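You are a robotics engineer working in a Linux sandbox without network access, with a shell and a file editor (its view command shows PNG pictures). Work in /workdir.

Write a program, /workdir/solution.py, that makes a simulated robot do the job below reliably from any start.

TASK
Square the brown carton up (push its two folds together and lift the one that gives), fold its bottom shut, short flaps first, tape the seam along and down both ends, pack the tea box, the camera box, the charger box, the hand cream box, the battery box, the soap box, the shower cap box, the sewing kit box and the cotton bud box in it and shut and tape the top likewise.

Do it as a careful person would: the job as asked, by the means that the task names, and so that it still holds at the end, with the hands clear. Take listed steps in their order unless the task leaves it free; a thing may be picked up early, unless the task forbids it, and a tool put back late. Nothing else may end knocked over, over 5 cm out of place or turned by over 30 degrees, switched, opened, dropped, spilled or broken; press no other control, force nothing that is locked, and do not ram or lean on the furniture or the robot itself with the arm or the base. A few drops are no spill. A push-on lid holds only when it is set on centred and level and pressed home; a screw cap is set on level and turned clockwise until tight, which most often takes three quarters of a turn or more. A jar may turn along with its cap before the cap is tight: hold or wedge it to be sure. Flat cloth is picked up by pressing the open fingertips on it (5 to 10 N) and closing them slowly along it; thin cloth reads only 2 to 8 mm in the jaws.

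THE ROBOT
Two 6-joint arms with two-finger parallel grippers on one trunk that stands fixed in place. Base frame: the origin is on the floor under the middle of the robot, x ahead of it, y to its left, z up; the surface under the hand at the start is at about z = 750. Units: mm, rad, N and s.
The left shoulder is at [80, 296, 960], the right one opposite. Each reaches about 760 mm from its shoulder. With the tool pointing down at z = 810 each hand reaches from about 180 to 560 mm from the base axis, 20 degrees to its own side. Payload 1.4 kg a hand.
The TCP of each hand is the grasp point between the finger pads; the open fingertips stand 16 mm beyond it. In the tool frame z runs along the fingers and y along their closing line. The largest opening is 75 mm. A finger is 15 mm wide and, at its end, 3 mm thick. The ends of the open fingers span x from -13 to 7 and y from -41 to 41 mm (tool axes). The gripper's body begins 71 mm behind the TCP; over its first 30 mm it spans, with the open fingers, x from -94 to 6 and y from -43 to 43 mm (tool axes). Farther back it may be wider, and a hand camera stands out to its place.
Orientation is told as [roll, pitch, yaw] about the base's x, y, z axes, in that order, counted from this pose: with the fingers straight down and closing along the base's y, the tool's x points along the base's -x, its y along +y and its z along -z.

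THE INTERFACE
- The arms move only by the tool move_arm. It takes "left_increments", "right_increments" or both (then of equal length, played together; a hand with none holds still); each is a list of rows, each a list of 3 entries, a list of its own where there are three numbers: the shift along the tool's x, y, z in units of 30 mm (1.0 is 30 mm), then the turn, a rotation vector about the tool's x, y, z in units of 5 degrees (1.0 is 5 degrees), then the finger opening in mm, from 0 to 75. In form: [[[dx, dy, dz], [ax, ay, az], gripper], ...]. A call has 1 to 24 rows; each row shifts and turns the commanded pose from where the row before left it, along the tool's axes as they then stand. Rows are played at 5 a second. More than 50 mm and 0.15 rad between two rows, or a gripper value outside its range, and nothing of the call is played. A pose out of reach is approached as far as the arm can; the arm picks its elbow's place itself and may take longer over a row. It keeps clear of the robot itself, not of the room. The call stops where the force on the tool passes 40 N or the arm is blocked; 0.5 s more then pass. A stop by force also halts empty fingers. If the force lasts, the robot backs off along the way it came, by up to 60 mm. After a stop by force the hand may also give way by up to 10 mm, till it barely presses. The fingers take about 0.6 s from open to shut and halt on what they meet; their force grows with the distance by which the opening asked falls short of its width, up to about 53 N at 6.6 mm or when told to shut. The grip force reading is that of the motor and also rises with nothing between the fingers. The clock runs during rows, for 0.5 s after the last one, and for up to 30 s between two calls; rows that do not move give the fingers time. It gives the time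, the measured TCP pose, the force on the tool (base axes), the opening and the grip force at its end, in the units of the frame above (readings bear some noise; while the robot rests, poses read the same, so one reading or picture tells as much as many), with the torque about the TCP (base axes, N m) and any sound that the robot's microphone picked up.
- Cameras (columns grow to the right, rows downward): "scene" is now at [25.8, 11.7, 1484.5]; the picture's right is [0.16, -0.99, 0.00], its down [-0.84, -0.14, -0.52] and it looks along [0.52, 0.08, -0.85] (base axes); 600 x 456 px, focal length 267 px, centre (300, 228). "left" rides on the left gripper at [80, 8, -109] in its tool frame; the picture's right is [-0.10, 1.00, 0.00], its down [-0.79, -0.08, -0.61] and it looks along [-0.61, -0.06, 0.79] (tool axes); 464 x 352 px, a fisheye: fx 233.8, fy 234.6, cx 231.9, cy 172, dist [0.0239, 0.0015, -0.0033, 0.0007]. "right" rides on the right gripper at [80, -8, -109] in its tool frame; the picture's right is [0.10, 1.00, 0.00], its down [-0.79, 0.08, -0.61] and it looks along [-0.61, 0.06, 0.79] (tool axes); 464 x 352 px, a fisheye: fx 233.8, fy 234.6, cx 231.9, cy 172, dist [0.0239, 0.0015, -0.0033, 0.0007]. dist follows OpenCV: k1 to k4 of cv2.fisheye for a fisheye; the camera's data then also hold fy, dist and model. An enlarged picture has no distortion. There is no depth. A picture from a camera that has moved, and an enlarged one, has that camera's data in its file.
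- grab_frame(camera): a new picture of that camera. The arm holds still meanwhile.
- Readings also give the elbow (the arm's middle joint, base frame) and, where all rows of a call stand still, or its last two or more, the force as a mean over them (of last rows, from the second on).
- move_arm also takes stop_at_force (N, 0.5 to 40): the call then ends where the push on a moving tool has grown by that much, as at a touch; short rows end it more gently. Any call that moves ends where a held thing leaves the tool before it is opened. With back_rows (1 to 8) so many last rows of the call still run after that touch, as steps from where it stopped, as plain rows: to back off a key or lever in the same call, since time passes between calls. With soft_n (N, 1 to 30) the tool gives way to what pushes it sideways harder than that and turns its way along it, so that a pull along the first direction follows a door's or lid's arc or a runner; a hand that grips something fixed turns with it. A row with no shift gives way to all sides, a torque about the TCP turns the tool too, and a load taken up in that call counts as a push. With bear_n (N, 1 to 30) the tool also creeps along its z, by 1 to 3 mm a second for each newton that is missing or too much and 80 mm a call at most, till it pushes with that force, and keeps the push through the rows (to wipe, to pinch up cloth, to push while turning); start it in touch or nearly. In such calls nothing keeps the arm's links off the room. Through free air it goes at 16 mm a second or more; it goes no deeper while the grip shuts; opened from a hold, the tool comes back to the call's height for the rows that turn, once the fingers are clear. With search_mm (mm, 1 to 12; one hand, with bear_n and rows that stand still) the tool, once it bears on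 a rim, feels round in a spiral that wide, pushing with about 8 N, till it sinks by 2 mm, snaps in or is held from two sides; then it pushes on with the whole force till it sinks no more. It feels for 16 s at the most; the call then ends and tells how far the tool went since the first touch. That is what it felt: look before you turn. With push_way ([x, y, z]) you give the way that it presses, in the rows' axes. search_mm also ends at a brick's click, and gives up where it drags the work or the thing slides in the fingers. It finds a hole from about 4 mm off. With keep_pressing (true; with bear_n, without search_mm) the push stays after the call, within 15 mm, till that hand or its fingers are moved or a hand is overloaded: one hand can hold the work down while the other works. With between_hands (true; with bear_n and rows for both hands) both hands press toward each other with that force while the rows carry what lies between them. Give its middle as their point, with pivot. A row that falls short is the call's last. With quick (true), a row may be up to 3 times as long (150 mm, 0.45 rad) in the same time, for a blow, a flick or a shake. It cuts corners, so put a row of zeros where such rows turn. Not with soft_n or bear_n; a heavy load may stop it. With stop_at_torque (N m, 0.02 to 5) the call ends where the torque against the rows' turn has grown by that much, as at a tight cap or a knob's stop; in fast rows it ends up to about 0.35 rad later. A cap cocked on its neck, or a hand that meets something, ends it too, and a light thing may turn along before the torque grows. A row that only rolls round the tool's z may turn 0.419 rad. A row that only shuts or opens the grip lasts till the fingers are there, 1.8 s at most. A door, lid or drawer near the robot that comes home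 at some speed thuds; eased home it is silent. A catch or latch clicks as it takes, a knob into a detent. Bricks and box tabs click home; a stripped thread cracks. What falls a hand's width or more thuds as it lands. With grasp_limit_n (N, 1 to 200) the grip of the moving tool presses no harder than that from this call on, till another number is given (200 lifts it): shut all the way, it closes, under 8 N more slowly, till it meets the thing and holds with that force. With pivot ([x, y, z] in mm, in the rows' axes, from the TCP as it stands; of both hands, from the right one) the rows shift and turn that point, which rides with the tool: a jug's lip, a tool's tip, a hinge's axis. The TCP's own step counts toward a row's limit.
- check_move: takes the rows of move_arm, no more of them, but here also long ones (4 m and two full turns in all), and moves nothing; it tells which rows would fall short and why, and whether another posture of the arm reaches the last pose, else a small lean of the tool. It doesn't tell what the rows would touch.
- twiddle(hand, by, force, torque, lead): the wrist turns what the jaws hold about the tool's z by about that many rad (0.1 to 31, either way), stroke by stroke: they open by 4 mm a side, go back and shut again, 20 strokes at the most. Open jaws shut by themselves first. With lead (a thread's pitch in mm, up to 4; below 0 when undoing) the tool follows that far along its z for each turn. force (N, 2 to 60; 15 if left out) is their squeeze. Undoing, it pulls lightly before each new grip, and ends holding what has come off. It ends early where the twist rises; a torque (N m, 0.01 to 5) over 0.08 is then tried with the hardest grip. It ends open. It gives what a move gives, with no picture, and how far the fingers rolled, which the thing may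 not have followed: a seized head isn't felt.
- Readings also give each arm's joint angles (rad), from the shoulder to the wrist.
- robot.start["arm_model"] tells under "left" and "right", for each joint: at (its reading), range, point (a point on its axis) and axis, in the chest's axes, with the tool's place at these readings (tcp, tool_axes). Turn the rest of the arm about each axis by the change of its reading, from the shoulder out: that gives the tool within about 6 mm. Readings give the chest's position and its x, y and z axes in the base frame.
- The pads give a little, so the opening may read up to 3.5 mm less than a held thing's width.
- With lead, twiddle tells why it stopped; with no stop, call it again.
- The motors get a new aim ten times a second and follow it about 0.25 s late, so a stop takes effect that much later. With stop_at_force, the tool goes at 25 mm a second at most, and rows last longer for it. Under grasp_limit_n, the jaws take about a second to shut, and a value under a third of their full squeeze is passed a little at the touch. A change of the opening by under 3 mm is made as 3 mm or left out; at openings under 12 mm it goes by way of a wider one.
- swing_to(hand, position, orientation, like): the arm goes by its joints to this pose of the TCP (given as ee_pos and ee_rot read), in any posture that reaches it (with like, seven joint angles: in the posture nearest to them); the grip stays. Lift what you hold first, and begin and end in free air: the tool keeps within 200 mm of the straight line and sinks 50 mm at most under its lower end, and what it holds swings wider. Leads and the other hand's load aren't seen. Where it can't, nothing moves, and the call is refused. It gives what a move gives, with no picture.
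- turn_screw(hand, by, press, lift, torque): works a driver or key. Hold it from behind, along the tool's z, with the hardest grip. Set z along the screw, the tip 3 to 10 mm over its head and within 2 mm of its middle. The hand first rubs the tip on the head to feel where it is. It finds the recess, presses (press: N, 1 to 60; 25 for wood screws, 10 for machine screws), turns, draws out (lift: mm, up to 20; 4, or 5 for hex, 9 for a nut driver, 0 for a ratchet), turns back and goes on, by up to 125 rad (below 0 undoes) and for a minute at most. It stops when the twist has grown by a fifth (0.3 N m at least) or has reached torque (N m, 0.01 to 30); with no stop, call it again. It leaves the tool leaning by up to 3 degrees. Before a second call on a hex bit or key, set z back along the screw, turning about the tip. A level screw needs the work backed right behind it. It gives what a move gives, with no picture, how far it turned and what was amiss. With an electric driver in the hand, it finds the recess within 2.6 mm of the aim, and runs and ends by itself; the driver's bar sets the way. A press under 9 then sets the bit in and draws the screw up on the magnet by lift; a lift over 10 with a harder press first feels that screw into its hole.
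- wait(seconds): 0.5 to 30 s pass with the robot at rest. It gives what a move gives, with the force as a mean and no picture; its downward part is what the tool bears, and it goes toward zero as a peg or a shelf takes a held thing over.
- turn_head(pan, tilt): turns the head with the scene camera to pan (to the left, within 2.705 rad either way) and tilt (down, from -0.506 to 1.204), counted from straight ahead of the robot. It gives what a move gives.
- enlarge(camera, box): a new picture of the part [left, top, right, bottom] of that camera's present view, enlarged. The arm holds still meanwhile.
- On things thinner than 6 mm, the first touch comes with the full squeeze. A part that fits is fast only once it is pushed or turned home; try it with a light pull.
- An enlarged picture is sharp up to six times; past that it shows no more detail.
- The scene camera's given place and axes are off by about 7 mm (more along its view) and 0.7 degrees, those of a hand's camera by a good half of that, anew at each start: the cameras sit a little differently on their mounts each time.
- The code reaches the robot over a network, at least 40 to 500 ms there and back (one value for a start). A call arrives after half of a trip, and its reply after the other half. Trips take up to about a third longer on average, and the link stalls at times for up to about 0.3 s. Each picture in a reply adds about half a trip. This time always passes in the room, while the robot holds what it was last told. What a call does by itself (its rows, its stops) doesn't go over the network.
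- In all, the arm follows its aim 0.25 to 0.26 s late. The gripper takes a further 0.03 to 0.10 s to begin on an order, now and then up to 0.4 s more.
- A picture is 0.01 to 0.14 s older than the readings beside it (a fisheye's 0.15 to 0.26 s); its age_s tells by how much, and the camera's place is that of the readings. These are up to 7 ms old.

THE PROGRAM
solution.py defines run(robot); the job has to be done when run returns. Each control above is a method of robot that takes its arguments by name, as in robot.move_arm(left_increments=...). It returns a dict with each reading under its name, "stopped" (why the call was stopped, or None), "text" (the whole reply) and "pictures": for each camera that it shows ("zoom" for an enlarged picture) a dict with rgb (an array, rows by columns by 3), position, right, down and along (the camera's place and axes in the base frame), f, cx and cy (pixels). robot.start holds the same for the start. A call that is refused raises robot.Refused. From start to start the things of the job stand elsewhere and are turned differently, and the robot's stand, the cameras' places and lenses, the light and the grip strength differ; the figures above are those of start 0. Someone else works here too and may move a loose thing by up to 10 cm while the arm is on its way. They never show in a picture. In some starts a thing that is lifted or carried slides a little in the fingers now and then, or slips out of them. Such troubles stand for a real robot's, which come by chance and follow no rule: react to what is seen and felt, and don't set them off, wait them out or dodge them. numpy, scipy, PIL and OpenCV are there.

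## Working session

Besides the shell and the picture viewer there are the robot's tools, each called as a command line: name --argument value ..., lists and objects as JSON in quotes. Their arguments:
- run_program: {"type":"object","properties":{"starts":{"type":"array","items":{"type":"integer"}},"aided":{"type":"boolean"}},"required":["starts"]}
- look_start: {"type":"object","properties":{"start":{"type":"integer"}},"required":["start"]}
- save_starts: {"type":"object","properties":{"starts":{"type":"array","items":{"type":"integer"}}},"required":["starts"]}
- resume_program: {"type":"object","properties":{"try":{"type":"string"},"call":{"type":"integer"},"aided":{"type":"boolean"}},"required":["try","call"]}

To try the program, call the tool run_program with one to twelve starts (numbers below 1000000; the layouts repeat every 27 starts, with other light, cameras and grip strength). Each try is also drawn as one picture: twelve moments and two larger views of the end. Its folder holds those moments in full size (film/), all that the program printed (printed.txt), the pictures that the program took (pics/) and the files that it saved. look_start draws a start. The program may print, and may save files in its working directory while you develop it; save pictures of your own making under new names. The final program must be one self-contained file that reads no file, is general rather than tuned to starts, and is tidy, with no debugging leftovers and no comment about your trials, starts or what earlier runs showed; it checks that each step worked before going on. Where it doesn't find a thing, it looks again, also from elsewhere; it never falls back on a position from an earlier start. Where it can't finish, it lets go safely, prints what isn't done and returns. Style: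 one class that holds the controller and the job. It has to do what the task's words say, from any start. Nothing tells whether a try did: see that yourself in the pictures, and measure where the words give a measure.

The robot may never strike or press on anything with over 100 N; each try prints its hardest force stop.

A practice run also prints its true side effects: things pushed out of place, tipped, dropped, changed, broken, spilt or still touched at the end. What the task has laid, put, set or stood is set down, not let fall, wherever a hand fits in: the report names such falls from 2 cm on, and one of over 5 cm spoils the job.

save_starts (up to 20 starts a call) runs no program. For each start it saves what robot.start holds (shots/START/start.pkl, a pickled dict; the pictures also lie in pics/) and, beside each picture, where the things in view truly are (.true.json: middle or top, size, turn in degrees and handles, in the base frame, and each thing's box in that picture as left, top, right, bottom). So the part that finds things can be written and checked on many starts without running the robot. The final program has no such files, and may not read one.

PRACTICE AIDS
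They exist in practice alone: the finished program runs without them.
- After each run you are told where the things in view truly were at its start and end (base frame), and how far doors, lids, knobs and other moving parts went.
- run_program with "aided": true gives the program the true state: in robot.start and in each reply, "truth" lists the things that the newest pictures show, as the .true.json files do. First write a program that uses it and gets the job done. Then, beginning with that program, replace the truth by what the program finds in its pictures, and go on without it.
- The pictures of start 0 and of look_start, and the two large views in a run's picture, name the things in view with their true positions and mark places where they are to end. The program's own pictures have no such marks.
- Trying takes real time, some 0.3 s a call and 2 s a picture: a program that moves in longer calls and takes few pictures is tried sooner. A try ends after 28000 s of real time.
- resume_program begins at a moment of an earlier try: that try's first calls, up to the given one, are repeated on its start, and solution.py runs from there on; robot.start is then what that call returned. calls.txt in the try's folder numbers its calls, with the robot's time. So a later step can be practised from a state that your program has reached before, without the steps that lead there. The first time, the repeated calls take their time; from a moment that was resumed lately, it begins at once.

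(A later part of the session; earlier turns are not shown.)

```bash
cd /workdir && cat src/a_wcarton.py; cat src/c_look.py
```

```text
def carton_panels(x, stance):
    """The corners of the walls and flaps for rows of (x, y, z, yaw, shear, the four folds at the open end)."""
    lying, shut = stance
    u, v = heading(x[:, 3] - 90), heading(x[:, 3])
    mouth, across = (-v, Z + 0 * v) if lying else (Z + 0 * v, v)
    shear = x[:, 4:5]
    slant = u * cos(shear) + across * sin(shear)
    middle = x[:, :3] + Z * (5 + 84 * np.abs(sin(shear)) if lying else 52 if shut else 136)
    square = (u * sin(shear) - across * cos(shear))
    panels = []
    for i, (along, half, out, apart) in enumerate(((slant, 85, -square, -120 * u), (slant, 85, square, 120 * u),
                                                   (u, 120, -across, -85 * slant), (u, 120, across, 85 * slant))):
        centre, (height, inset) = middle + apart + 2.5 * out, (46.6, 5) if i < 2 else (51, 2)
        strips = [(centre - height * mouth, centre + height * mouth, half + 1)]
        for end, fold in (1, x[:, 5 + i, None]), (-1, 90.0 * shut):
            hinge = centre + end * height * mouth
            strips.append((hinge, hinge + (136 - height) * (end * mouth * cos(fold) - out * sin(fold)), half - inset))
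        panels += [np.stack([a - w * along, a + w * along, b + w * along, b - w * along], 1) for a, b, w in strips]
    return np.stack(panels, 1)


def _segments():
    """Short stretches of all panels' edges, as weights of the panels' corners."""
    corners, found = np.eye(48).reshape(12, 4, 48), []
    for panel, side in grid(range(12), range(4)).astype(int):
        if side or panel % 3:
            share = np.linspace(0.04, 0.96, 10 if side % 2 else 20).reshape(-1, 5, 1)
            found += list(corners[panel, side] * (1 - share) + corners[panel, (side + 1) % 4] * share)
    return np.array(found)


SEGMENTS = _segments()


def unhidden(eye, points, panels):
    """Which points no panel hides from the eye."""
    frame = np.stack([panels[:, 1] - panels[:, 0], panels[:, 3] - panels[:, 0]], -1)
    normal = unit(np.cross(frame[..., 0], frame[..., 1]))
    inward = np.linalg.inv(np.concatenate([frame, normal[..., None]], -1))
    start, end = (np.einsum('kij,...kj->...ki', inward, p[..., None, :] - panels[:, 0]) for p in (eye, points))
    crossing = start + (end - start) * (start[..., 2:] / (start[..., 2:] - end[..., 2:] + 1e-9))
    covers = (start[..., 2] * end[..., 2] < 0) & (np.abs(end[..., 2]) > 3) & (np.abs(crossing[..., :2] - 0.5) < 0.52).all(-1)
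    return ~covers.any(-1)


def normals(pixels):
    return unit(pixels[:, -1] - pixels[:, 0] + 1e-6)[:, ::-1] * (1, -1)


def snap(view, lines, x, start, spread, reach):
    """Moves the parameters x so that the lines(x) come to lie on edges within reach pixels of them."""
    probes = np.eye(len(x)) * 0.1
    pixels = project(view, lines(x + np.r_[probes[:1] * 0, probes]))
    normal = normals(pixels[0])
    slopes = ((pixels[1:] - pixels[0]).mean(2) * normal).sum(-1).T / 0.1 * spread
    offsets = np.arange(-reach - 1, reach + 1.1, 0.5)
    band = pixels[0][:, None] + offsets[:, None, None] * normal[:, None, None]
    profile, seen = sample(view.sharp, band).mean(2), sample(view.clear, band).min((1, 2)) > 0.99
    strength = contrast(profile[:, 4:] - profile[:, :-4]) * np.exp(-(offsets[2:-2] / reach) ** 2 / 2) * seen[:, None]
    offset, trust = offsets[2:-2][strength.argmax(1)], np.maximum(strength.max(1) - 0.2, 0)
    step = np.zeros(len(x))
    for scale in reach, reach / 2, 1.2, 1.2:
        weight = trust / (1 + ((offset - slopes @ step) / scale) ** 2)
        step = np.linalg.lstsq(np.r_[slopes * weight[:, None], np.eye(len(x))],
                               np.r_[offset * weight, (start - x) / spread], rcond=None)[0]
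    return x + step * spread


def fit_carton(view, brown, stance, start, spread):
    """The carton's parameters that match the picture, first by its brown area, then by its edges.

    Also gives how many of the picture's edges it explains, and as its quality the share of its own edges that show."""
    def cover(corners):
        mask = np.zeros(small.shape, np.uint8)
        for panel in np.clip(corners * 4, -9000, 9000).astype(np.int32):
            cv2.fillConvexPoly(mask, panel, 1, shift=4)
        return mask

    def area_score(tries, _):
        areas = [small[cover(corners) > 0].sum() for corners in project(view, carton_panels(tries, stance))]
        return areas - 3 * norm((tries - start) / spread) ** 2

    def lines(tries):
        return (segments.reshape(-1, 48) @ carton_panels(tries, stance).reshape(-1, 48, 3)).reshape(len(tries), -1, 5, 3)

    small = ((brown - 0.5) * view.clear)[::4, ::4]
    x = climb(area_score, start, spread, 16, 150)[0]
    for reach in 12, 9, 6, 4, 3, 2:
        panels = carton_panels(x[None], stance)[0]
        segments = SEGMENTS[unhidden(view.position, SEGMENTS @ panels.reshape(48, 3), panels).all(1)]
        x = snap(view, lines, x, start, spread, reach)
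    inside = cover(project(view, panels))
    around = cv2.dilate(inside, np.ones((9, 9))) - cv2.dilate(inside, np.ones((3, 3)))
    filled = (small * inside > 0).sum() > 3 * (small * inside < 0).sum() and (small * around > 0).sum() < 0.2 * around.sum()
    step, seen = steps(view, lines(x[None])[0], 1.5)
    quality = filled * (np.clip(contrast(step) / 0.6, 0, 1) * seen).sum() / (seen.sum() + 1)
    edges = cv2.Canny(np.uint8(np.clip(cv2.GaussianBlur(view.sharp[..., 2], (0, 0), 1) * 80 - 200, 0, 255)), 10, 22)
    drawn = cv2.polylines(0 * edges, project(view, lines(x[None])[0]).astype(np.int32), False, 1, 6)
    return Fit((edges * drawn * view.clear > 0).sum() * (1 + filled), quality, stance, x)


def evidence(view, stance, x):
    """How much longer the carton's edges that show in the picture are than those that should and do not."""
    panels = carton_panels(x[None], stance)[0]
    lines = SEGMENTS @ panels.reshape(48, 3)
    pixels = project(view, lines[unhidden(view.position, lines, panels).sum(1) > 3])
    band = pixels[:, None] + np.arange(-4, 5)[:, None, None] * normals(pixels)[:, None, None]
    profile, seen = sample(view.sharp, band), sample(view.clear, band).min((1, 2)) > 0.99
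    shows = np.clip(2 * contrast(np.median(profile[:, 2:] - profile[:, :-2], 2)).max(1) - 1, -1, 1)
    canvas = 0 * view.clear
    for i in sorted(np.flatnonzero(seen), key=shows.item):
        cv2.polylines(canvas, [pixels[i].astype(np.int32)], False, float(shows[i]), 5)
    return canvas.sum() / 5


def other_folds(view, stance, x):
    """The standing carton's parameters with other folds if the picture clearly shows those; else None."""
    best = evidence(view, stance, x) + 170, None
    for folds, flaps, least in ((0, 0, *np.clip(x[7:], -5, 5) * (x[7:] < 12)), (5, 6), -54), ((88, 88, 40, 40), (7, 8), -6):
        guess = np.r_[x[:5], folds]
        for i in flaps * 2:
            tries = [np.r_[guess[:i], fold, guess[i + 1:]] for fold in range(least, 91, 4)]
            score, guess = max(((evidence(view, stance, each), each) for each in tries), key=lambda match: match[0])
        best = max(best, (score, guess), key=lambda match: match[0])
    return best[1]


def brownness(view, table_tint):
    red, blue = np.moveaxis(view.sharp[..., :2] - table_tint, -1, 0)
    return (red > 0.1) & (red < 0.48) & (np.abs(blue + 1.35 * red) < 0.04 + 0.4 * red) | orangeness(view, table_tint)


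def orangeness(view, table_tint):
    red, blue = np.moveaxis(view.sharp[..., :2] - table_tint, -1, 0)
    return (red > 0.3) & (red - blue > 1.0)


def taped_share(view, table_tint, middle, yaw):
    """How much of the seam through the middle of a carton's shut end is covered with tape."""
    seam = middle + grid(range(-10, 11, 10), range(-110, 111, 5), (7,)) @ turn(Z, -yaw)
    return sample(np.float32(orangeness(view, table_tint)), project(view, seam)).reshape(3, -1).max(0).mean()


def end_is_taped(view, middle, yaw):
    """Whether a strip of another colour runs down the middle of the left wall, from a carton's shut end."""
    def colour(*across):
        return sample(view.sharp, project(view, middle + grid(across, (124,), range(-44, -8, 3)) @ turn(Z, -yaw)))

    difference = colour(-14, -8, -3, 3, 8, 14) - colour(-50, -42, -35, 35, 42, 50)
    return norm(difference.reshape(6, 3, 4, 3).mean((0, 2))).min() > 0.07

    # ---------------------------------------------------------------- looking

    def view_of(self, camera, picture):
        """The picture with its camera's corrected pose, and the robot marked as hiding things."""
        view, mount = make_view(picture), self.mount[camera]
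        if camera == 'scene':
            view = view._replace(position=view.position + view.axes @ mount[:3], axes=view.axes @ spin(mount[3:]))
        else:
            (read_p, read_R), (p, R) = self.read_pose(camera), self.pose(camera)
            view = view._replace(position=p + R @ (read_R.T @ (view.position - read_p) + mount[:3]),
                                 axes=R @ spin(mount[3:]) @ read_R.T @ view.axes)
        for hand in HANDS:
            p, R = self.pose(hand)
            finger, other, body, camera_part = hand_parts(self.opening(hand))
            for part in finger, other, grid((-97, 0), (-75, 75), (-62, -90)):
                hide(view, p + part @ R.T)
            if hand != camera:
                ball = unit(grid(*[(-1, -0.4, 0.4, 1)] * 3)) * 55
                wrist, elbow = p - R @ vec(44, 0, 200), vec(*self.reading[hand + '_elbow'])
                for part in (p + body @ R.T, p + np.r_[camera_part, [(0, 0, -120)]] @ R.T,
                             np.r_[wrist + ball, elbow + ball], np.r_[elbow + ball, arm_base(hand) + ball]):
                    hide(view, part)
        return view

    def look(self, camera):
        return self.view_of(camera, self.call('grab_frame', camera=camera)['pictures'][camera])

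    def zoom(self, centre, radius):
        """The head camera's enlarged view of a place."""
        whole = 2 * self.head.middle + 1
        half = whole / whole[0] * min(self.head.focal[0] * radius / norm(centre - self.head.position) * 1.35, whole[0] / 2)
        middle = np.clip(project(self.head, centre), half, whole - half)
        reply = self.call('enlarge', camera='scene', box=[int(edge) for edge in (*(middle - half), *(middle + half))])
        return self.view_of('scene', reply['pictures']['zoom'])

    def overlook(self, attempt):
        """The right hand camera's view from high up, farther round to the right with each attempt."""
        out = heading(-9 - 36 * (attempt % 3))
        self.swing(right=tip_way(np.r_[(arm_base(RIGHT) + 260 * out)[:2], self.headroom], tool_axes(0.3 * out - Z, -out)))
        return self.look(RIGHT)

    def spot_box(self, view, name, sides=1):
        """The best match for a box in a view, and its score: where it was, lying anywhere free, or tipped over."""
        was, tint = self.boxes.get(name), self.table_tint if view.dist is None else ground_tint(view)
        best = None, 0
        if was:
            box, score = fit_box(view, was, (5, 5, 0, 5))
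            best = box, 1.25 * score * likeness(view, name, box, tint)
        taken = [block for other, block in self.obstacles(name).items() if other != 'flat']
        for side in range(sides * (best[1] < 1.2)):
            box, score = find_box(view, name, np.roll(BOXES[name], side) / 2, self.table, tint, taken)
            if box and was:
                score *= 0.8 if norm(box.centre - was.centre) < 130 else 0.7
            best = max(best, (box, score * (0.85 if side else 1)), key=lambda match: match[1])
        return best

    def find_boxes(self, *needed):
        """Looks for the boxes on the table. Those that are not needed keep their places if they are hidden."""
        best = dict.fromkeys((*self.boxes, *needed), (None, 0))
        for attempt in range(4):
            views = [self.zoom(vec(*place, TABLE), 270 + 40 * attempt) for place in ((480, 270), (560, -110))]
            if attempt and self.boxes:
                views += self.look(LEFT), self.overlook(attempt - (self.packer == LEFT))
                self.park(RIGHT)
            for view, name in product(views, best):
                if 'carton' in self.fixtures:
                    hide(view, corners(self.fixtures['carton'], (-0.9, 0.9), (-0.74, 0.74), (0, 0.95)))
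                if best[name][1] < 1.4 and (name in needed or not attempt):
                    best[name] = max(best[name], self.spot_box(view, name, 3 if attempt else 1), key=lambda match: match[1])
            found = {name: box for name, (box, score) in best.items() if score > 0.9 - 0.07 * attempt * (name in needed)}
            if set(needed) <= set(found):
                return self.boxes.update(found)
            self.park(aside=(60, -60, -120, 0)[attempt])
        raise RuntimeError('cannot find the ' + ', '.join(set(needed) - set(found)) + ' box')

    def see_carton(self, place, spread, *states):
        """Finds the carton near a place (x, y, yaw, shear) in one of the states (lying, upright, folds); sets the frame."""
        def sealed(fit):
            return self.sealed and min(fit.x[5:]) > 70

        def merit(fit):
            tape = 0.4 + 1.6 * taped_share(view, self.table_tint, fit.x[:3] + RIM[fit.stance[1]] * Z, fit.x[3])
            return fit.explained * (0.1 + fit.quality) ** 2 * (tape if sealed(fit) else 1) * (1.12 if fit is fits[0] else 1)

        place, spread = np.insert(vec(*place), 2, TABLE), np.insert(vec(*spread), 2, 0) + 0.01
        shifts = np.pad(np.r_[[ZERO], 45 * heading(np.arange(0, 360, 90))], ((0, 0), (0, 6)))
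        for attempt in range(4):
            guesses = [(state[:2], np.r_[place, state[2]]) for state in states]
            view = self.zoom(np.mean([carton_panels(x[None], stance) for stance, x in guesses], (0, 1, 2, 3)), 200 + 2 * spread[0])
            brown = brownness(view, self.table_tint)
            fit = fit_carton(view, brown, *guesses[0], spread)
            if len(states) > 1 or fit.quality < 0.74:
                fits = [fit_carton(view, brown, stance, x + shift, spread) for stance, x in guesses for shift in shifts]
                fit = max(fits, key=merit)
            refolded = None if fit.stance[0] or sealed(fit) else other_folds(view, fit.stance, fit.x)
            if refolded is not None:
                fit = fit_carton(view, brown, fit.stance, refolded, np.minimum(spread, (8, 8, 0.01, 3, 3, 3, 3, 3, 3)))
            self.report_carton(guesses[0][1], fit)
            if fit.quality > 0.66 - 0.03 * attempt and norm(fit.x[:2] - place[:2]) < 60:
                break
            place[:2], spread[[0, 1, 3]], spread[5:] = fit.x[:2], (45, 45, 15), np.minimum(2 * spread[5:], 12)
        else:
            raise RuntimeError('cannot make out the carton')
        (self.lying, self.upright), self.shear, self.folds, self.sealed = fit.stance, fit.x[4], fit.x[5:], sealed(fit)
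        shift = -85 * cos(self.shear) * heading(fit.x[3] - 90) if self.lying else RIM[self.upright] * Z
        self.set_frame(fit.x[:3] + shift, fit.x[3])

    def see_standing(self, folds, doubt, moved=12):
        """Finds the standing carton again, given how doubtful its folds and its place are."""
        spread = moved, moved, moved / 2.5, 0 if self.taped else moved / 2.4, *np.broadcast_to(doubt, 4)
        self.see_carton((*self.origin[:2], self.yaw, 90), spread, (False, self.upright, folds))

    def see_squared(self, *states, doubt=3):
        """Finds the squared carton when it may have slid or tipped into one of the states."""
        self.see_carton((*self.origin[:2], self.yaw, 90), (22, 22, 9, 0 if self.taped else 20, *[doubt] * 4), *states)

    def see_anew(self):
        """Finds out how the squared carton is after a mishap."""
        states = [(False, self.upright, folds) for folds in ((SHUT,) if self.sealed else (OPEN, SPLAYED)) + (SPRUNG,)]
        if not self.stacks:
            states += [(True, self.taped, OPEN)] + [(False, True, OPEN), (False, False, SHUT)] * self.taped
        self.see_squared(*dict.fromkeys(states), doubt=5)

    def see_flat(self, centre, spread):
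        yaw = self.flat.yaw if 'flat' in self.fixtures else self.table.yaw
        self.see_carton((*centre[:2], yaw, 2), (spread, spread, 18, 0, *OPEN), (True, False, OPEN))
        self.flat = self.fixtures['flat'] = Block(self.at(85, 0, 0), self.yaw, vec(136, 205, 12))

    def on_table(self, ahead, left):
        """A point given from the middle of the table's front edge."""
        return self.table.centre + turn(Z, self.table.yaw) @ vec(ahead - 256, left, 0)

    def see_table(self):
        """Finds the table, and with it the leaflet on it and the wall and the door's lever beside it."""
        self.head = self.look('scene')
        self.table, self.table_tint = find_table(self.head)
        for name, (ahead, left, *half, lean) in FIXTURES.items():
            self.fixtures[name] = Block(self.on_table(ahead, left), self.table.yaw, vec(*half), lean)

    def take_stock(self):
        """Finds the boxes and the carton, and calibrates the arms and cameras on the boxes."""
        self.rise()
        self.call('turn_head', pan=0, tilt=1.0)
        self.see_table()
        self.find_boxes(*BOXES)
        self.see_flat(self.on_table(165, -55), 60)
        self.calibrate({hand: self.survey(hand) for hand in HANDS})
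        self.see_table()
        self.see_flat(self.flat.centre, 15)
        self.lay_out()

    def lay_out(self):
        """Chooses where the carton is squared, where the tape gun lies ready, and on which hand's side the boxes wait."""
        askew = max(-10 - self.table.yaw, 0)
        lane = np.clip(self.origin[1] - 30, -130, -75) + 2.2 * askew
        self.flat_place = vec(500 - 0.8 * askew, lane, TABLE), -0.56 * askew
        for azimuth in np.arange(np.degrees(np.arcsin((lane - 215) / 450)), -90, -2):
            self.gun_place = np.r_[(arm_base(RIGHT) + 450 * heading(azimuth))[:2], GUN_GRIP], azimuth + 70
            if gap(self.fixtures['leaflet'], corners(gun_block(*self.gun_place), (-1, 0, 1), (-1, 1), (0,))).min() > 40:
                break
        self.packer = max(HANDS, key=lambda hand: len(self.stowing_spots(hand, 15)))

    # ---------------------------------------------------------------- calibration

    def vantage(self, hand, pitch, roll):
        """The pose with that wrist from which the hand's camera sees most of the boxes near by."""
        p = grid(np.arange(340, 620, 30), SIDE[hand] * np.arange(-30, 330, 30), (915,))
        out = heading(bearing((p - arm_base(hand)).T))
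        R = tool_axes(out * cos(pitch) - Z * sin(pitch), -out) @ turn(Z, roll * SIDE[hand])
        local = (np.array([box.centre for box in self.boxes.values()]) - p[:, None]) @ R - vec(80, 0, -109)
        tilt, aside = np.degrees(np.arctan2(-local[..., 0], local[..., 2])), np.abs(unit(local)[..., 1])
        worth = (tilt > 2) * (tilt < 45) * (aside < 0.65) * np.where(tilt > 28, 0.4, 1) * 300 / np.maximum(norm(local), 260)
        best = np.argmax(worth.sum(1) - 0.1 * self.awkwardness(hand, '', p, R, 75)[0])
        return way(p[best], R[best], 75)

    def sightings(self, view):
        """Where the boxes in a hand camera's view are, as the camera's present pose has it."""
        def outline(box):
            return box.centre + EDGES[:, ::3].reshape(-1, 3) * box.half @ turn(Z, -box.yaw)

        def open_to_view(name, box):
            rays = outline(box) + np.linspace(0, 0.5, 12)[:, None, None] * (view.position - outline(box))
            free = np.min([gap(other, rays).min(0) for key, other in self.boxes.items() if key != name], 0) > 0
            return (free * sample(view.clear, project(view, outline(box)))).mean()

        def score(x, reach):
            Q = spin(x[:, :3])
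            return sum(box_score(view, box.half, view.position + x[:, 3:] + Q @ (box.centre - view.position),
                                 Q @ turn(Z, box.yaw), reach) for box in near.values())

        near = {name: box for name, box in self.boxes.items()
                if norm(box.centre - view.position) < 480 and open_to_view(name, box) > 0.5}
        if len(near) < 2:
            return {}
        x = climb(score, np.zeros(6), (2.5, 2.5, 2.5, 8, 8, 6), 20, 240)[0]
        Q = spin(x[:3])
        given, view = view, view._replace(position=view.position - Q.T @ x[3:], axes=Q.T @ view.axes)
        fits = {name: fit_box(view, box, (3, 3, 3, 3)) for name, box in near.items() if open_to_view(name, box) > 0.8}
        return {name: given.position + Q @ (box.centre - view.position) for name, (box, score) in fits.items() if score > 1}

    def survey(self, hand):
        """What the hand's camera sees of the boxes and of its own fingertips, in the tool frame."""
        seen, views = [], []
        for pitch, roll in (80, 0), (72, -85), (52, 0), (66, 70):
            self.swing(**{hand: self.vantage(hand, pitch, roll)})
            view, (p, R) = self.look(hand), self.pose(hand)
            views.append(view.sharp[..., 2])
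            seen += [(self.joints(hand), name, RANGE * (point - view.position) @ R) for name, point in self.sightings(view).items()]
        guesses = project(view, p + FINGERTIPS @ R.T)
        pixels = np.array([fingertip_pixel(np.max(views, 0), guess) for guess in guesses])
        tips = sight(view, pixels) @ view.axes.T @ R if abs(np.diff((pixels - guesses)[:, 1])) < 6 else np.zeros((2, 3))
        self.park(hand)
        return seen, tips, (view.position - p) @ R

    def calibrate(self, surveys):
        """Finds the errors of the joints' readings and of the three cameras' mounts."""
        def boxes(error):
            eye, rays = self.head.position + self.head.axes @ error[:3], centres - self.head.position
            rays = rays @ self.head.axes @ spin(error[3:]).T @ self.head.axes.T
            return dict(zip(self.boxes, eye + rays * (centres[:, 2:] - eye[2]) / rays[:, 2:]))

        def residuals(x):
            places, parts = boxes(x[:6]), []
            for hand, error in zip(HANDS, x[6:].reshape(2, 12)):
                seen, tips, eye = surveys[hand]
                joints, names, rays = map(np.array, zip(*seen))
                p, R = forward(hand, joints + np.radians(error[:6]))
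                eye, rays = eye + error[6:9], rays @ spin(error[9:]).T
                miss = np.einsum('nji,nj->ni', R, [places[name] for name in names] - p) - eye - rays
                miss -= 0.75 * unit(rays) * (miss * unit(rays)).sum(1, keepdims=True)
                parts += [miss * 90 / norm(rays)[:, None], 2 * np.cross(FINGERTIPS - eye, tips @ spin(error[9:]).T)]
            return np.concatenate(parts)

        centres = np.array([box.centre for box in self.boxes.values()])
        x = refine(residuals, vec(4, 4, 9, *[0.4] * 3, *[0.45, 0.6, 0.8, 1.3, 1.3, 1.6, 5, 3, 6, 0.3, 0.3, 0.3] * 2))
        if np.median(norm(residuals(x))) > 2:
            raise RuntimeError('the cameras do not agree on where the boxes are')
        self.mount['scene'] = x[:6]
        self.boxes = {name: self.boxes[name]._replace(centre=centre) for name, centre in boxes(x[:6]).items()}
        for hand, error in zip(HANDS, x[6:].reshape(2, 12)):
            self.offset[hand], self.mount[hand] = np.radians(error[:6]), error[6:]
            self.want[hand] = way(*self.pose(hand), self.want[hand][2])
```

```bash
cd /workdir && cat src/a_head.py
```

```text
"""Square up a flat carton, tape its bottom, pack nine boxes in it and tape its top."""
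import re
from collections import Counter, namedtuple
from contextlib import suppress
from itertools import product

import cv2
import numpy as np
from scipy.optimize import least_squares
from scipy.spatial.transform import Rotation

LEFT, RIGHT = HANDS = ('left', 'right')
SIDE = {LEFT: 1, RIGHT: -1}
X, Y, Z = np.eye(3)
ZERO = np.zeros(3)
DOWN = np.diag([-1.0, 1, -1])

# The arms: link lengths, joint ranges, joint stiffness (N mm per rad), frictional lag and play (rad).
UPPER, FORE, CRANK = 264.0, np.hypot(245, 60), np.arctan2(60, 245)
LOW = np.array([-2.58, -1.536, 0.035, -1.536, 0.035, -2.059])
HIGH = np.array([3.02, 2.059, 3.054, 1.536, 3.107, 2.059])
STIFFNESS = np.array([80, 80, 80, 10, 10, 10]) * 1000.0
LAG = np.radians([0.25, 0.66, 0.6, 0.55, 0.45, 0.43])
PLAY = np.radians([0.21, 0.09, 0.02, 0.09, 0.22, 0.11])
TIP = np.array([0, 0, 17.0])
WRIST = np.array([44, 0, 166.3])
ROLLER = np.array([187.0, 33, 0])
FINGERTIPS = np.array([[4.2, -39.6, 17], [4.2, 39.6, 17]])
TABLE = 750.0
FLOOR = 757.0
RIM = {False: 182.6, True: 98.6}  # The height of the short flaps' hinges, by whether the carton stands on its bottom.
GUN_GRIP = 780.0
LIFT = 58.0
RANGE = 0.987  # A box's edges are found a little inside it, and so it seems too far.

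# The boxes in packing order: length, width and height as they lie.
BOXES = {'tea': (66, 62, 46), 'camera': (66, 50, 45), 'charger': (64, 48, 34), 'hand cream': (68, 36, 36),
         'battery': (60, 45, 28), 'soap': (62, 44, 24), 'shower cap': (56, 42, 24), 'sewing kit': (60, 40, 20),
         'cotton bud': (68, 40, 22)}

# Where each box goes, along the carton (away from the packing hand) and across it; those with the same place are stacked.
SLOTS = {'tea': (-49, 34), 'camera': (37, 38), 'charger': (37, -41), 'hand cream': (-48, -44), 'battery': (-49, 34),
         'soap': (-48, -44), 'shower cap': (37, 38), 'sewing kit': (37, -41), 'cotton bud': (37, -41)}

# Tints against the table's: the logarithms of red over green, blue over green, and green.
TINTS = {'tea': (0.07, -1.1, 0.25), 'camera': (-0.03, 0.08, -0.95), 'charger': (-0.02, 0.07, 0.41),
         'hand cream': (0.25, 0.06, 0.07), 'battery': (-0.44, 0.59, -0.44), 'soap': (0.03, -0.07, 0.33),
         'shower cap': (-0.33, -0.14, 0.02), 'sewing kit': (0.82, -0.11, -0.77), 'cotton bud': (0.13, 0.36, -0.26)}
PALE = 'charger', 'soap'

# What stands fixed: its middle, from the middle of the table's front edge (ahead, left), its half sizes and its lean.
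# The door's lever counts as a roomy column, since the hands come down from above.
FIXTURES = {'leaflet': (630, 0, 150, 235, 290, 0.42), 'wall': (100, 660, 700, 50, 600, 0), 'lever': (-97, 588, 86, 46, 600, 0)}

Block = namedtuple('Block', 'centre yaw half lean', defaults=[0])
View = namedtuple('View', 'position axes focal middle dist soft sharp clear')
Fit = namedtuple('Fit', 'explained quality stance x')
Grasp = namedtuple('Grasp', 'cost hand name p R opening width nearest')

# Where the carton stands for closing its bottom, for being turned over, for packing and for closing its top.
BOTTOM_PLACE, TURNING_PLACE = (np.array([462, -115, TABLE]), 11), (np.array([448, -74, TABLE]), -4)
PACKING_PLACE, TOP_PLACE = (np.array([410, -22, TABLE]), 2), (np.array([515, -142, TABLE]), 7)
OPEN_CARTON = Block(*PACKING_PLACE, np.array([94, 178, 195]))
WORK_AREA = Block(np.array([377, -112, TABLE]), 0, np.array([230, 172, 195]))
PLATFORM = Block(np.array([0, 0, TABLE]), 0, np.array([190, 465, 132]))

# Folds of the left, right, front and back flaps, inward from upright.
OPEN, SPLAYED, SPRUNG, SHUT = (0, 0, 0, 0), (-36, -36, 0, 0), (86, 86, 45, 45), (90, 90, 90, 90)


def vec(*parts):
    return np.array(parts, float)


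def unit(v):
    return v / np.linalg.norm(v, axis=-1, keepdims=True)


def norm(v):
    return np.linalg.norm(v, axis=-1)


def sin(degrees):
    return np.sin(np.radians(degrees))


def cos(degrees):
    return np.cos(np.radians(degrees))


def heading(degrees):
    return np.stack([cos(degrees), sin(degrees), 0.0 * degrees], -1)


def bearing(v):
    return np.degrees(np.arctan2(v[1], v[0]))


def wrap(degrees, period=360):
    return (degrees + period / 2) % period - period / 2


def turn(axis, degrees):
    cross = np.cross(np.eye(3), axis)
    return np.eye(3) + np.multiply.outer(sin(degrees), cross) + np.multiply.outer(1 - cos(degrees), cross @ cross)


def rotvec(R):
    return Rotation.from_matrix(R).as_rotvec()


def spin(degrees):
    return Rotation.from_rotvec(degrees, degrees=True).as_matrix()


def tool_axes(fingers, camera):
    """Tool axes from the way the fingers point and the side that the hand camera is on."""
    z = unit(fingers)
    x = unit(camera - z * (z * camera).sum(-1, keepdims=True))
    return np.stack([x, np.cross(z, x), z], -1)


def arm_base(hand):
    return vec(60.2, 300 * SIDE[hand], 960.1)


def forward(hand, q):
    """Joint angles to TCP and tool axes."""
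    q = np.moveaxis(np.asarray(q, float), -1, 0)
    side = SIDE[hand]
    swing, fore, pitch = -side * q[0], q[1] + q[2] - CRANK, q[1] + q[2] + q[3] - np.pi / 2
    out = 20 + UPPER * np.sin(q[1]) + FORE * np.sin(fore) + 74 * np.cos(pitch)
    up = UPPER * np.cos(q[1]) + FORE * np.cos(fore) - 74 * np.sin(pitch)
    wrist = turn(Z, np.degrees(swing)) @ turn(Y, np.degrees(pitch)) @ turn(Z, side * (np.degrees(q[4]) - 90))
    R = wrist @ np.c_[-Z, Y, X] @ turn(Z, -side * np.degrees(q[5]))
    centre = arm_base(hand) + np.stack([out * np.cos(swing), out * np.sin(swing), up], -1)
    return centre + R @ WRIST, R


def inverse(hand, p, R):
    """TCP and tool axes to joint angles, with the margin to the nearest limit (below 0: out of reach)."""
    side = SIDE[hand]
    w = p - R @ WRIST - arm_base(hand)
    swing = np.arctan2(w[..., 1], w[..., 0])
    c, s = np.cos(swing), np.sin(swing)
    (xr, xt, xz), (zr, zt, zz) = [(a[..., 0] * c + a[..., 1] * s, a[..., 1] * c - a[..., 0] * s, a[..., 2])
                                  for a in (R[..., 0], R[..., 2])]
    yaw, pitch = np.arcsin(np.clip(zt, -1, 1)), np.arctan2(-zz, zr)
    roll = np.arctan2(xt * np.cos(yaw) - (xr * np.cos(pitch) - xz * np.sin(pitch)) * np.sin(yaw),
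                      -xr * np.sin(pitch) - xz * np.cos(pitch))
    out = np.hypot(w[..., 0], w[..., 1]) - 20 - 74 * np.cos(pitch)
    up = w[..., 2] + 74 * np.sin(pitch)
    span = np.hypot(out, up)
    bend = np.arccos(np.clip((span ** 2 - UPPER ** 2 - FORE ** 2) / (2 * UPPER * FORE), -1, 1))
    shoulder = np.arctan2(out, up) - np.arctan2(FORE * np.sin(bend), UPPER + FORE * np.cos(bend))
    wrist = (pitch - shoulder - bend - CRANK + 1.5 * np.pi) % (2 * np.pi) - np.pi
    q = np.stack([-side * swing, shoulder, bend + CRANK, wrist, np.pi / 2 + side * yaw, -side * roll], -1)
    return q, np.minimum(np.minimum(q - LOW, HIGH - q).min(-1), (UPPER + FORE - span) / 100)


def give(hand, q, force, point):
    """How far the soft joints must be sent beyond q for the tool to exert a force at a point of it."""
    p, R = forward(hand, q[:, None] + np.r_[np.zeros((1, 6)), np.eye(6)] * 1e-4)
    at = p + R @ point
    return ((at[:, 1:] - at[:, :1]) * force[..., None, :]).sum(-1) / 1e-4 / STIFFNESS


_STEPS = np.arange(-72, 73, 6.0)
LEANS = np.stack(np.meshgrid(_STEPS, _STEPS, _STEPS), -1).reshape(-1, 3)
LEANS = LEANS[norm(LEANS) < 75]
LEAN_AXES = spin(LEANS)


def within_reach(hand, points, R, cost=(1, 1, 1), margin=0.06):
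    """R, turned as little as lets the fingertips reach all the points (cost weighs the tool's axes)."""
    points = np.reshape(points, (-1, 1, 3))
    if inverse(hand, points[:, 0] - R @ TIP, np.broadcast_to(R, (len(points), 3, 3)))[1].min() >= margin:
        return R
    options = R @ LEAN_AXES
    room = inverse(hand, points - options @ TIP, options[None])[1].min(0)
    return options[np.argmin(norm(LEANS * cost) + 2000 * np.maximum(margin - room, 0))]


def grid(*axes):
    """Every combination of the values, one row each."""
    return np.stack(np.meshgrid(*axes, indexing='ij'), -1).reshape(-1, len(axes)).astype(float)


def hand_parts(opening):
    """Points on the outside of a hand in its tool frame: the two fingers, the body with the wrist, the camera."""
    depth, share = grid((0, 12, 24, 38, 52, 68), (0, 0.5, 1)).T
    finger = np.c_[6 - (11 + 1.35 * depth) * share, opening / 2 + 3 + depth * (0.33 - 0.18 * share), 17 - depth]
    body = np.r_[grid((-97, -45, 6), (-43, 0, 43), (-60,)), grid((-125, -68, -12, 45), (-45, 45), (-150, -215))]
    return finger, finger * (1, -1, 1), body, grid((72, 104), (-22, 22), (-134, -102))


def gap(block, points):
    """How far points are from a cuboid, which may lean back (below 0: inside it)."""
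    local = (points - block.centre) @ (turn(Z, block.yaw) - block.lean * np.outer(Z, X))
    beyond = np.abs(local) - block.half
    return norm(np.maximum(beyond, 0)) + np.minimum(beyond.max(-1), 0)


def hand_gap(block, p, R):
    """How far the open hand is from a cuboid in each of many poses."""
    return gap(block, p[..., None, :] + np.concatenate(hand_parts(75)) @ np.swapaxes(R, -1, -2)).min(-1)


def corners(block, *shares):
    """Points of an upright cuboid, given as shares of its half sizes."""
    return block.centre + (grid(*shares) * block.half) @ turn(Z, -block.yaw)


def way(p=None, R=None, grip=None, force=ZERO):
    """A waypoint of the TCP; None keeps what was. force is what the tool is to exert there."""
    return p, R, grip, force


def tip_way(p, R, grip=None, force=ZERO):
    return p - R @ TIP, R, grip, force


def loose_way(hand, p, R, grip=None):
    """A waypoint in free air: the tool may lean about its fingertips to get there."""
    return tip_way(p + R @ TIP, within_reach(hand, p + R @ TIP, R), grip)
```

```bash
cd /workdir && cat src/b_motion.py
```

```text
class Packer:
    """The controller and the job. A step that cannot be done raises RuntimeError."""

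    def __init__(self, robot):
        self.robot = robot
        self.reading = robot.start
        self.sounds, self.boxes, self.fixtures = [], {}, {}
        self.tried, self.unseen, self.stacks = Counter(), Counter(), Counter()
        self.gun, self.gun_home, self.headroom, self.astray, self.taken = None, None, 1025, set(), {}
        self.packer, self.flat_place, self.gun_place = LEFT, None, None
        self.squared = self.creased = self.sealed = self.taped = self.upright = False
        self.offset = {hand: np.zeros(6) for hand in HANDS}
        self.mount = {camera: np.zeros(6) for camera in (*HANDS, 'scene')}
        self.trim = {hand: np.zeros(6) for hand in HANDS}
        self.felt = {hand: np.zeros(6) for hand in HANDS}
        self.drift = {hand: np.zeros(6) for hand in HANDS}
        self.contact = {hand: TIP for hand in HANDS}
        self.load = {hand: (0.0, ZERO) for hand in HANDS}
        self.sent = {hand: self.read_pose(hand) for hand in HANDS}
        self.want = {hand: way(*self.pose(hand), min(75.0, self.opening(hand))) for hand in HANDS}

    # ---------------------------------------------------------------- readings

    def call(self, control, **arguments):
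        reply = getattr(self.robot, control)(**arguments)
        if 'left_ee_pos' in reply:
            self.reading = reply
        self.sounds += [line for line in reply['text'].split('\n') if line.startswith('heard')]
        return reply

    def read_pose(self, hand):
        R = Rotation.from_euler('xyz', self.reading[hand + '_ee_rot']).as_matrix() @ DOWN
        return vec(*self.reading[hand + '_ee_pos']), R

    def joints(self, hand):
        return inverse(hand, *self.read_pose(hand))[0] + self.offset[hand] + self.felt[hand] - PLAY * self.drift[hand]

    def pose(self, hand):
        return forward(hand, self.joints(hand))

    def opening(self, hand):
        return self.reading[hand + '_opening']

    # ---------------------------------------------------------------- motion

    def filled(self, hand, path):
        ways = [self.want[hand]]
        for step in path if isinstance(path, list) else [path]:
            ways.append(tuple(old if new is None else new for old, new in zip(ways[-1], step)))
        return ways

    def move(self, step=30, by_joints=False, fragile=False, pressing=False, **paths):
        """Takes the hands through their waypoints together."""
        ways = {hand: self.filled(hand, path) for hand, path in paths.items()}
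        rows = {hand: [] for hand in ways}
        for i in range(1, max(map(len, ways.values()))):
            legs = {hand: (w[min(i - 1, len(w) - 1)], w[min(i, len(w) - 1)]) for hand, w in ways.items()}
            count = 1
            for hand, (a, b) in legs.items():
                p, R = forward(hand, self.leg(hand, a, b, 16, by_joints))
                angle = norm(rotvec(R[1:] @ R[:-1].transpose(0, 2, 1))).max()
                count = max(count, 16 * norm(np.diff(p, axis=0)).max() / step, 16 * angle / min(0.13, step / 130),
                            norm(b[3] - a[3]) / 4, 4 * (abs(b[2] - a[2]) > 2))
            count = int(np.ceil(count - 0.01))
            for hand, (a, b) in legs.items():
                q = self.leg(hand, a, b, count, by_joints)
                rows[hand] += [(q[k], b[2], a[3] + (b[3] - a[3]) * k / count) for k in range(1, count + 1)]
        self.play(rows, fragile, pressing)

    def swing(self, step=42, **paths):
        """A longer move through free air, after which what was learnt at the last place no longer holds."""
        for hand in paths:
            self.trim[hand], self.felt[hand] = np.zeros((2, 6))
        self.move(step, by_joints=True, **{hand: self.skirted(hand, path, True) for hand, path in paths.items()})
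        for hand in self.astray & set(paths):
            self.astray.remove(hand)
            self.restate(hand)

    def skirted(self, hand, path, by_joints):
        """The path, drawn in and up toward the arm's base where the hand would brush the leaflet."""
        ways, leaflet, around = self.filled(hand, path), self.fixtures.get('leaflet'), []
        if not leaflet:
            return path
        needed = min(25, hand_gap(leaflet, *ways[0][:2]), hand_gap(leaflet, *ways[-1][:2])) - 10
        for a, b in zip(ways, ways[1:]):
            for k, (p, R) in enumerate(zip(*forward(hand, self.leg(hand, a, b, 8, by_joints)[1:])), 1):
                if hand_gap(leaflet, p, R) < needed:
                    places = p + np.outer(range(0, 400, 10), unit((arm_base(hand) - p) * (1, 1, 0)) + 0.8 * Z)
                    around.append(loose_way(hand, places[np.argmax(hand_gap(leaflet, places, R) > 30)], R, b[2]))
                elif k == 8:
                    around.append(b)
        return around

    def restate(self, hand):
        """Gives a hand its commanded pose outright, which is known only roughly after a call that ended early."""
        p, R = self.sent[hand]
        try:
            self.call('swing_to', hand=hand, position=p.tolist(), like=self.reading[hand + '_joint angles'],
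                      orientation=Rotation.from_matrix(R @ DOWN).as_euler('xyz').tolist())
        except self.robot.Refused:
            self.astray.add(hand)

    @staticmethod
    def leg(hand, a, b, count, by_joints):
        share = np.linspace(0, 1, count + 1)[:, None]
        if by_joints:
            q, margin = inverse(hand, np.array([a[0], b[0]]), np.array([a[1], b[1]]))
            q = q[0] + share * (q[1] - q[0])
        else:
            R = a[1] @ Rotation.from_rotvec(share * rotvec(a[1].T @ b[1])).as_matrix()
            q, margin = inverse(hand, a[0] + share * (b[0] - a[0]), R)
        if margin[1:].min() < min(margin[0], 0) - 0.06:
            raise RuntimeError(f'the {hand} hand cannot reach {np.round(b[0])}')
        return np.clip(q, LOW, HIGH)

    def aims(self, hand, rows):
        """The poses to command for rows of (joints, grip, force), allowing for softness and friction."""
        q = np.array([row[0] for row in rows])
        weight, centre = self.load[hand]
        extra = give(hand, q, np.array([row[2] for row in rows]), self.contact[hand])
        extra += give(hand, q, weight * Z, centre) + self.trim[hand] - self.offset[hand] - self.felt[hand]
        last = inverse(hand, *self.want[hand][:2])[0]
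        for i, now in enumerate(q):
            self.drift[hand] = np.clip(self.drift[hand] + (now - last) / 0.003, -1, 1)
            extra[i] += (LAG + PLAY) * self.drift[hand]
            last = now
        return list(zip(*forward(hand, np.clip(q + extra, LOW + 0.003, HIGH - 0.003))))

    def play(self, rows, fragile, pressing):
        """Sends rows to the arms. A lost grip ends it only if fragile, a jolt only if not pressing."""
        total = len(next(iter(rows.values())))
        done = stops = 0
        while done < total:
            part = {hand: rows[hand][done:done + 20] for hand in rows}
            aims = {hand: self.aims(hand, part[hand]) for hand in part}
            steps, source = self.increments(aims, part)
            for first in range(0, len(source), 24):
                reply = self.call('move_arm', **{hand + '_increments': steps[hand][first:first + 24] for hand in part})
                short = re.findall(r'(left|right) hand out of reach.*?row (\d+).*?short by ([\d.]+) mm', reply['text'])
                halt = re.search(r'row (\d+)', reply['stopped'] or '')
                row = int(halt[1]) if halt else int(short[0][1]) if short else 24
                last = source[min(first + row, len(source)) - 1]
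                if short or reply['stopped']:
                    break
            for hand in part:
                q, grip, force = part[hand][last]
                self.want[hand] = (*forward(hand, q), grip, force)
                self.sent[hand] = aims[hand][last]
            done += last + 1
            if reply['stopped']:
                stops += 1
                self.astray.update(HANDS)
                self.sent = {hand: self.read_pose(hand) for hand in HANDS}
                harmless = not fragile if 'left the tool' in reply['stopped'] else pressing and 'force' in reply['stopped']
                if stops > 3 or not harmless:
                    self.halt(reply['stopped'].split(';')[0])
                for hand in HANDS:
                    rows.setdefault(hand, [(inverse(hand, *self.want[hand][:2])[0], *self.want[hand][2:])] * total)
                done -= 1
            elif short:
                for hand, _, _ in short:
                    self.astray.add(hand)
                    extra = inverse(hand, *self.sent[hand])[0] - part[hand][last][0]
                    self.sent[hand] = forward(hand, self.joints(hand) + extra)
                if max(float(gap) for _, _, gap in short) > 25:
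                    self.halt('a hand could not get there')

    def halt(self, reason):
        for hand in HANDS:
            self.want[hand] = way(*self.pose(hand), self.want[hand][2])
        raise RuntimeError(reason)

    def increments(self, aims, rows):
        """Commanded poses as rows of move_arm, split where too long, and the pose that each row leads to."""
        steps, source, last = {hand: [] for hand in aims}, [], dict(self.sent)
        for i in range(len(next(iter(aims.values())))):
            gaps = {hand: (aims[hand][i][0] - last[hand][0], rotvec(last[hand][1].T @ aims[hand][i][1]))
                    for hand in aims}
            count = int(max(max(norm(shift) / 49, norm(twist) / 0.148) for shift, twist in gaps.values())) + 1
            source += [i] * count
            for hand, (shift, twist) in gaps.items():
                for k in range(count):
                    R = last[hand][1] @ Rotation.from_rotvec(twist * k / count).as_matrix()
                    steps[hand].append([(R.T @ shift / count / 30).tolist(),
                                        (np.degrees(twist) / count / 5).tolist(), float(rows[hand][i][1])])
                last[hand] = aims[hand][i]
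        return steps, source

    def miss(self, hand):
        """From where the hand's working point is to where it is wanted."""
        (p, R), (q, Q) = self.pose(hand), self.want[hand][:2]
        return q - p + (Q - R) @ self.contact[hand]

    def retrim(self, hand):
        """Trims the commands of a hand in free air by what its joints miss, and gives that."""
        miss = inverse(hand, *self.want[hand][:2])[0] - self.joints(hand)
        sent = inverse(hand, *self.sent[hand])[0]
        self.trim[hand] = np.clip(self.trim[hand] + np.clip(0.9 * miss, LOW - sent, HIGH - sent), -0.1, 0.1)
        return miss

    def settle(self, *hands, tolerance=2.5):
        """Brings hands in free air to read where they are wanted."""
        for _ in range(3):
            off = [hand for hand in hands if norm(self.miss(hand)) > tolerance]
            if not off:
                return
            for hand in off:
                self.drift[hand] = np.clip(self.drift[hand] + self.retrim(hand) / 0.008, -1, 1)
            self.move(**dict.fromkeys(off, way()))

    def correct(self, hand, shift):
        """Takes a hand to be that far from where it reads."""
        p, R = self.pose(hand)
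        self.felt[hand] = self.felt[hand] + inverse(hand, p + shift, R)[0] - inverse(hand, p, R)[0]

    def feel(self, hand, normal, limit=15):
        """Corrects a hand's readings by the face that it presses on, which is where the hand is wanted."""
        self.correct(hand, normal * np.clip(self.miss(hand) @ normal, -limit, limit))

    def shifted(self, hand, shift, grip=None):
        return way(self.want[hand][0] + shift, None, grip)

    def withdrawn(self, hand, distance):
        p, R = self.want[hand][:2]
        return loose_way(hand, p - distance * R[:, 2], R)

    def relax(self):
        """Takes the strain out of both arms: they are to stay where they are."""
        self.move(**{hand: way(*self.pose(hand)) for hand in HANDS})
```

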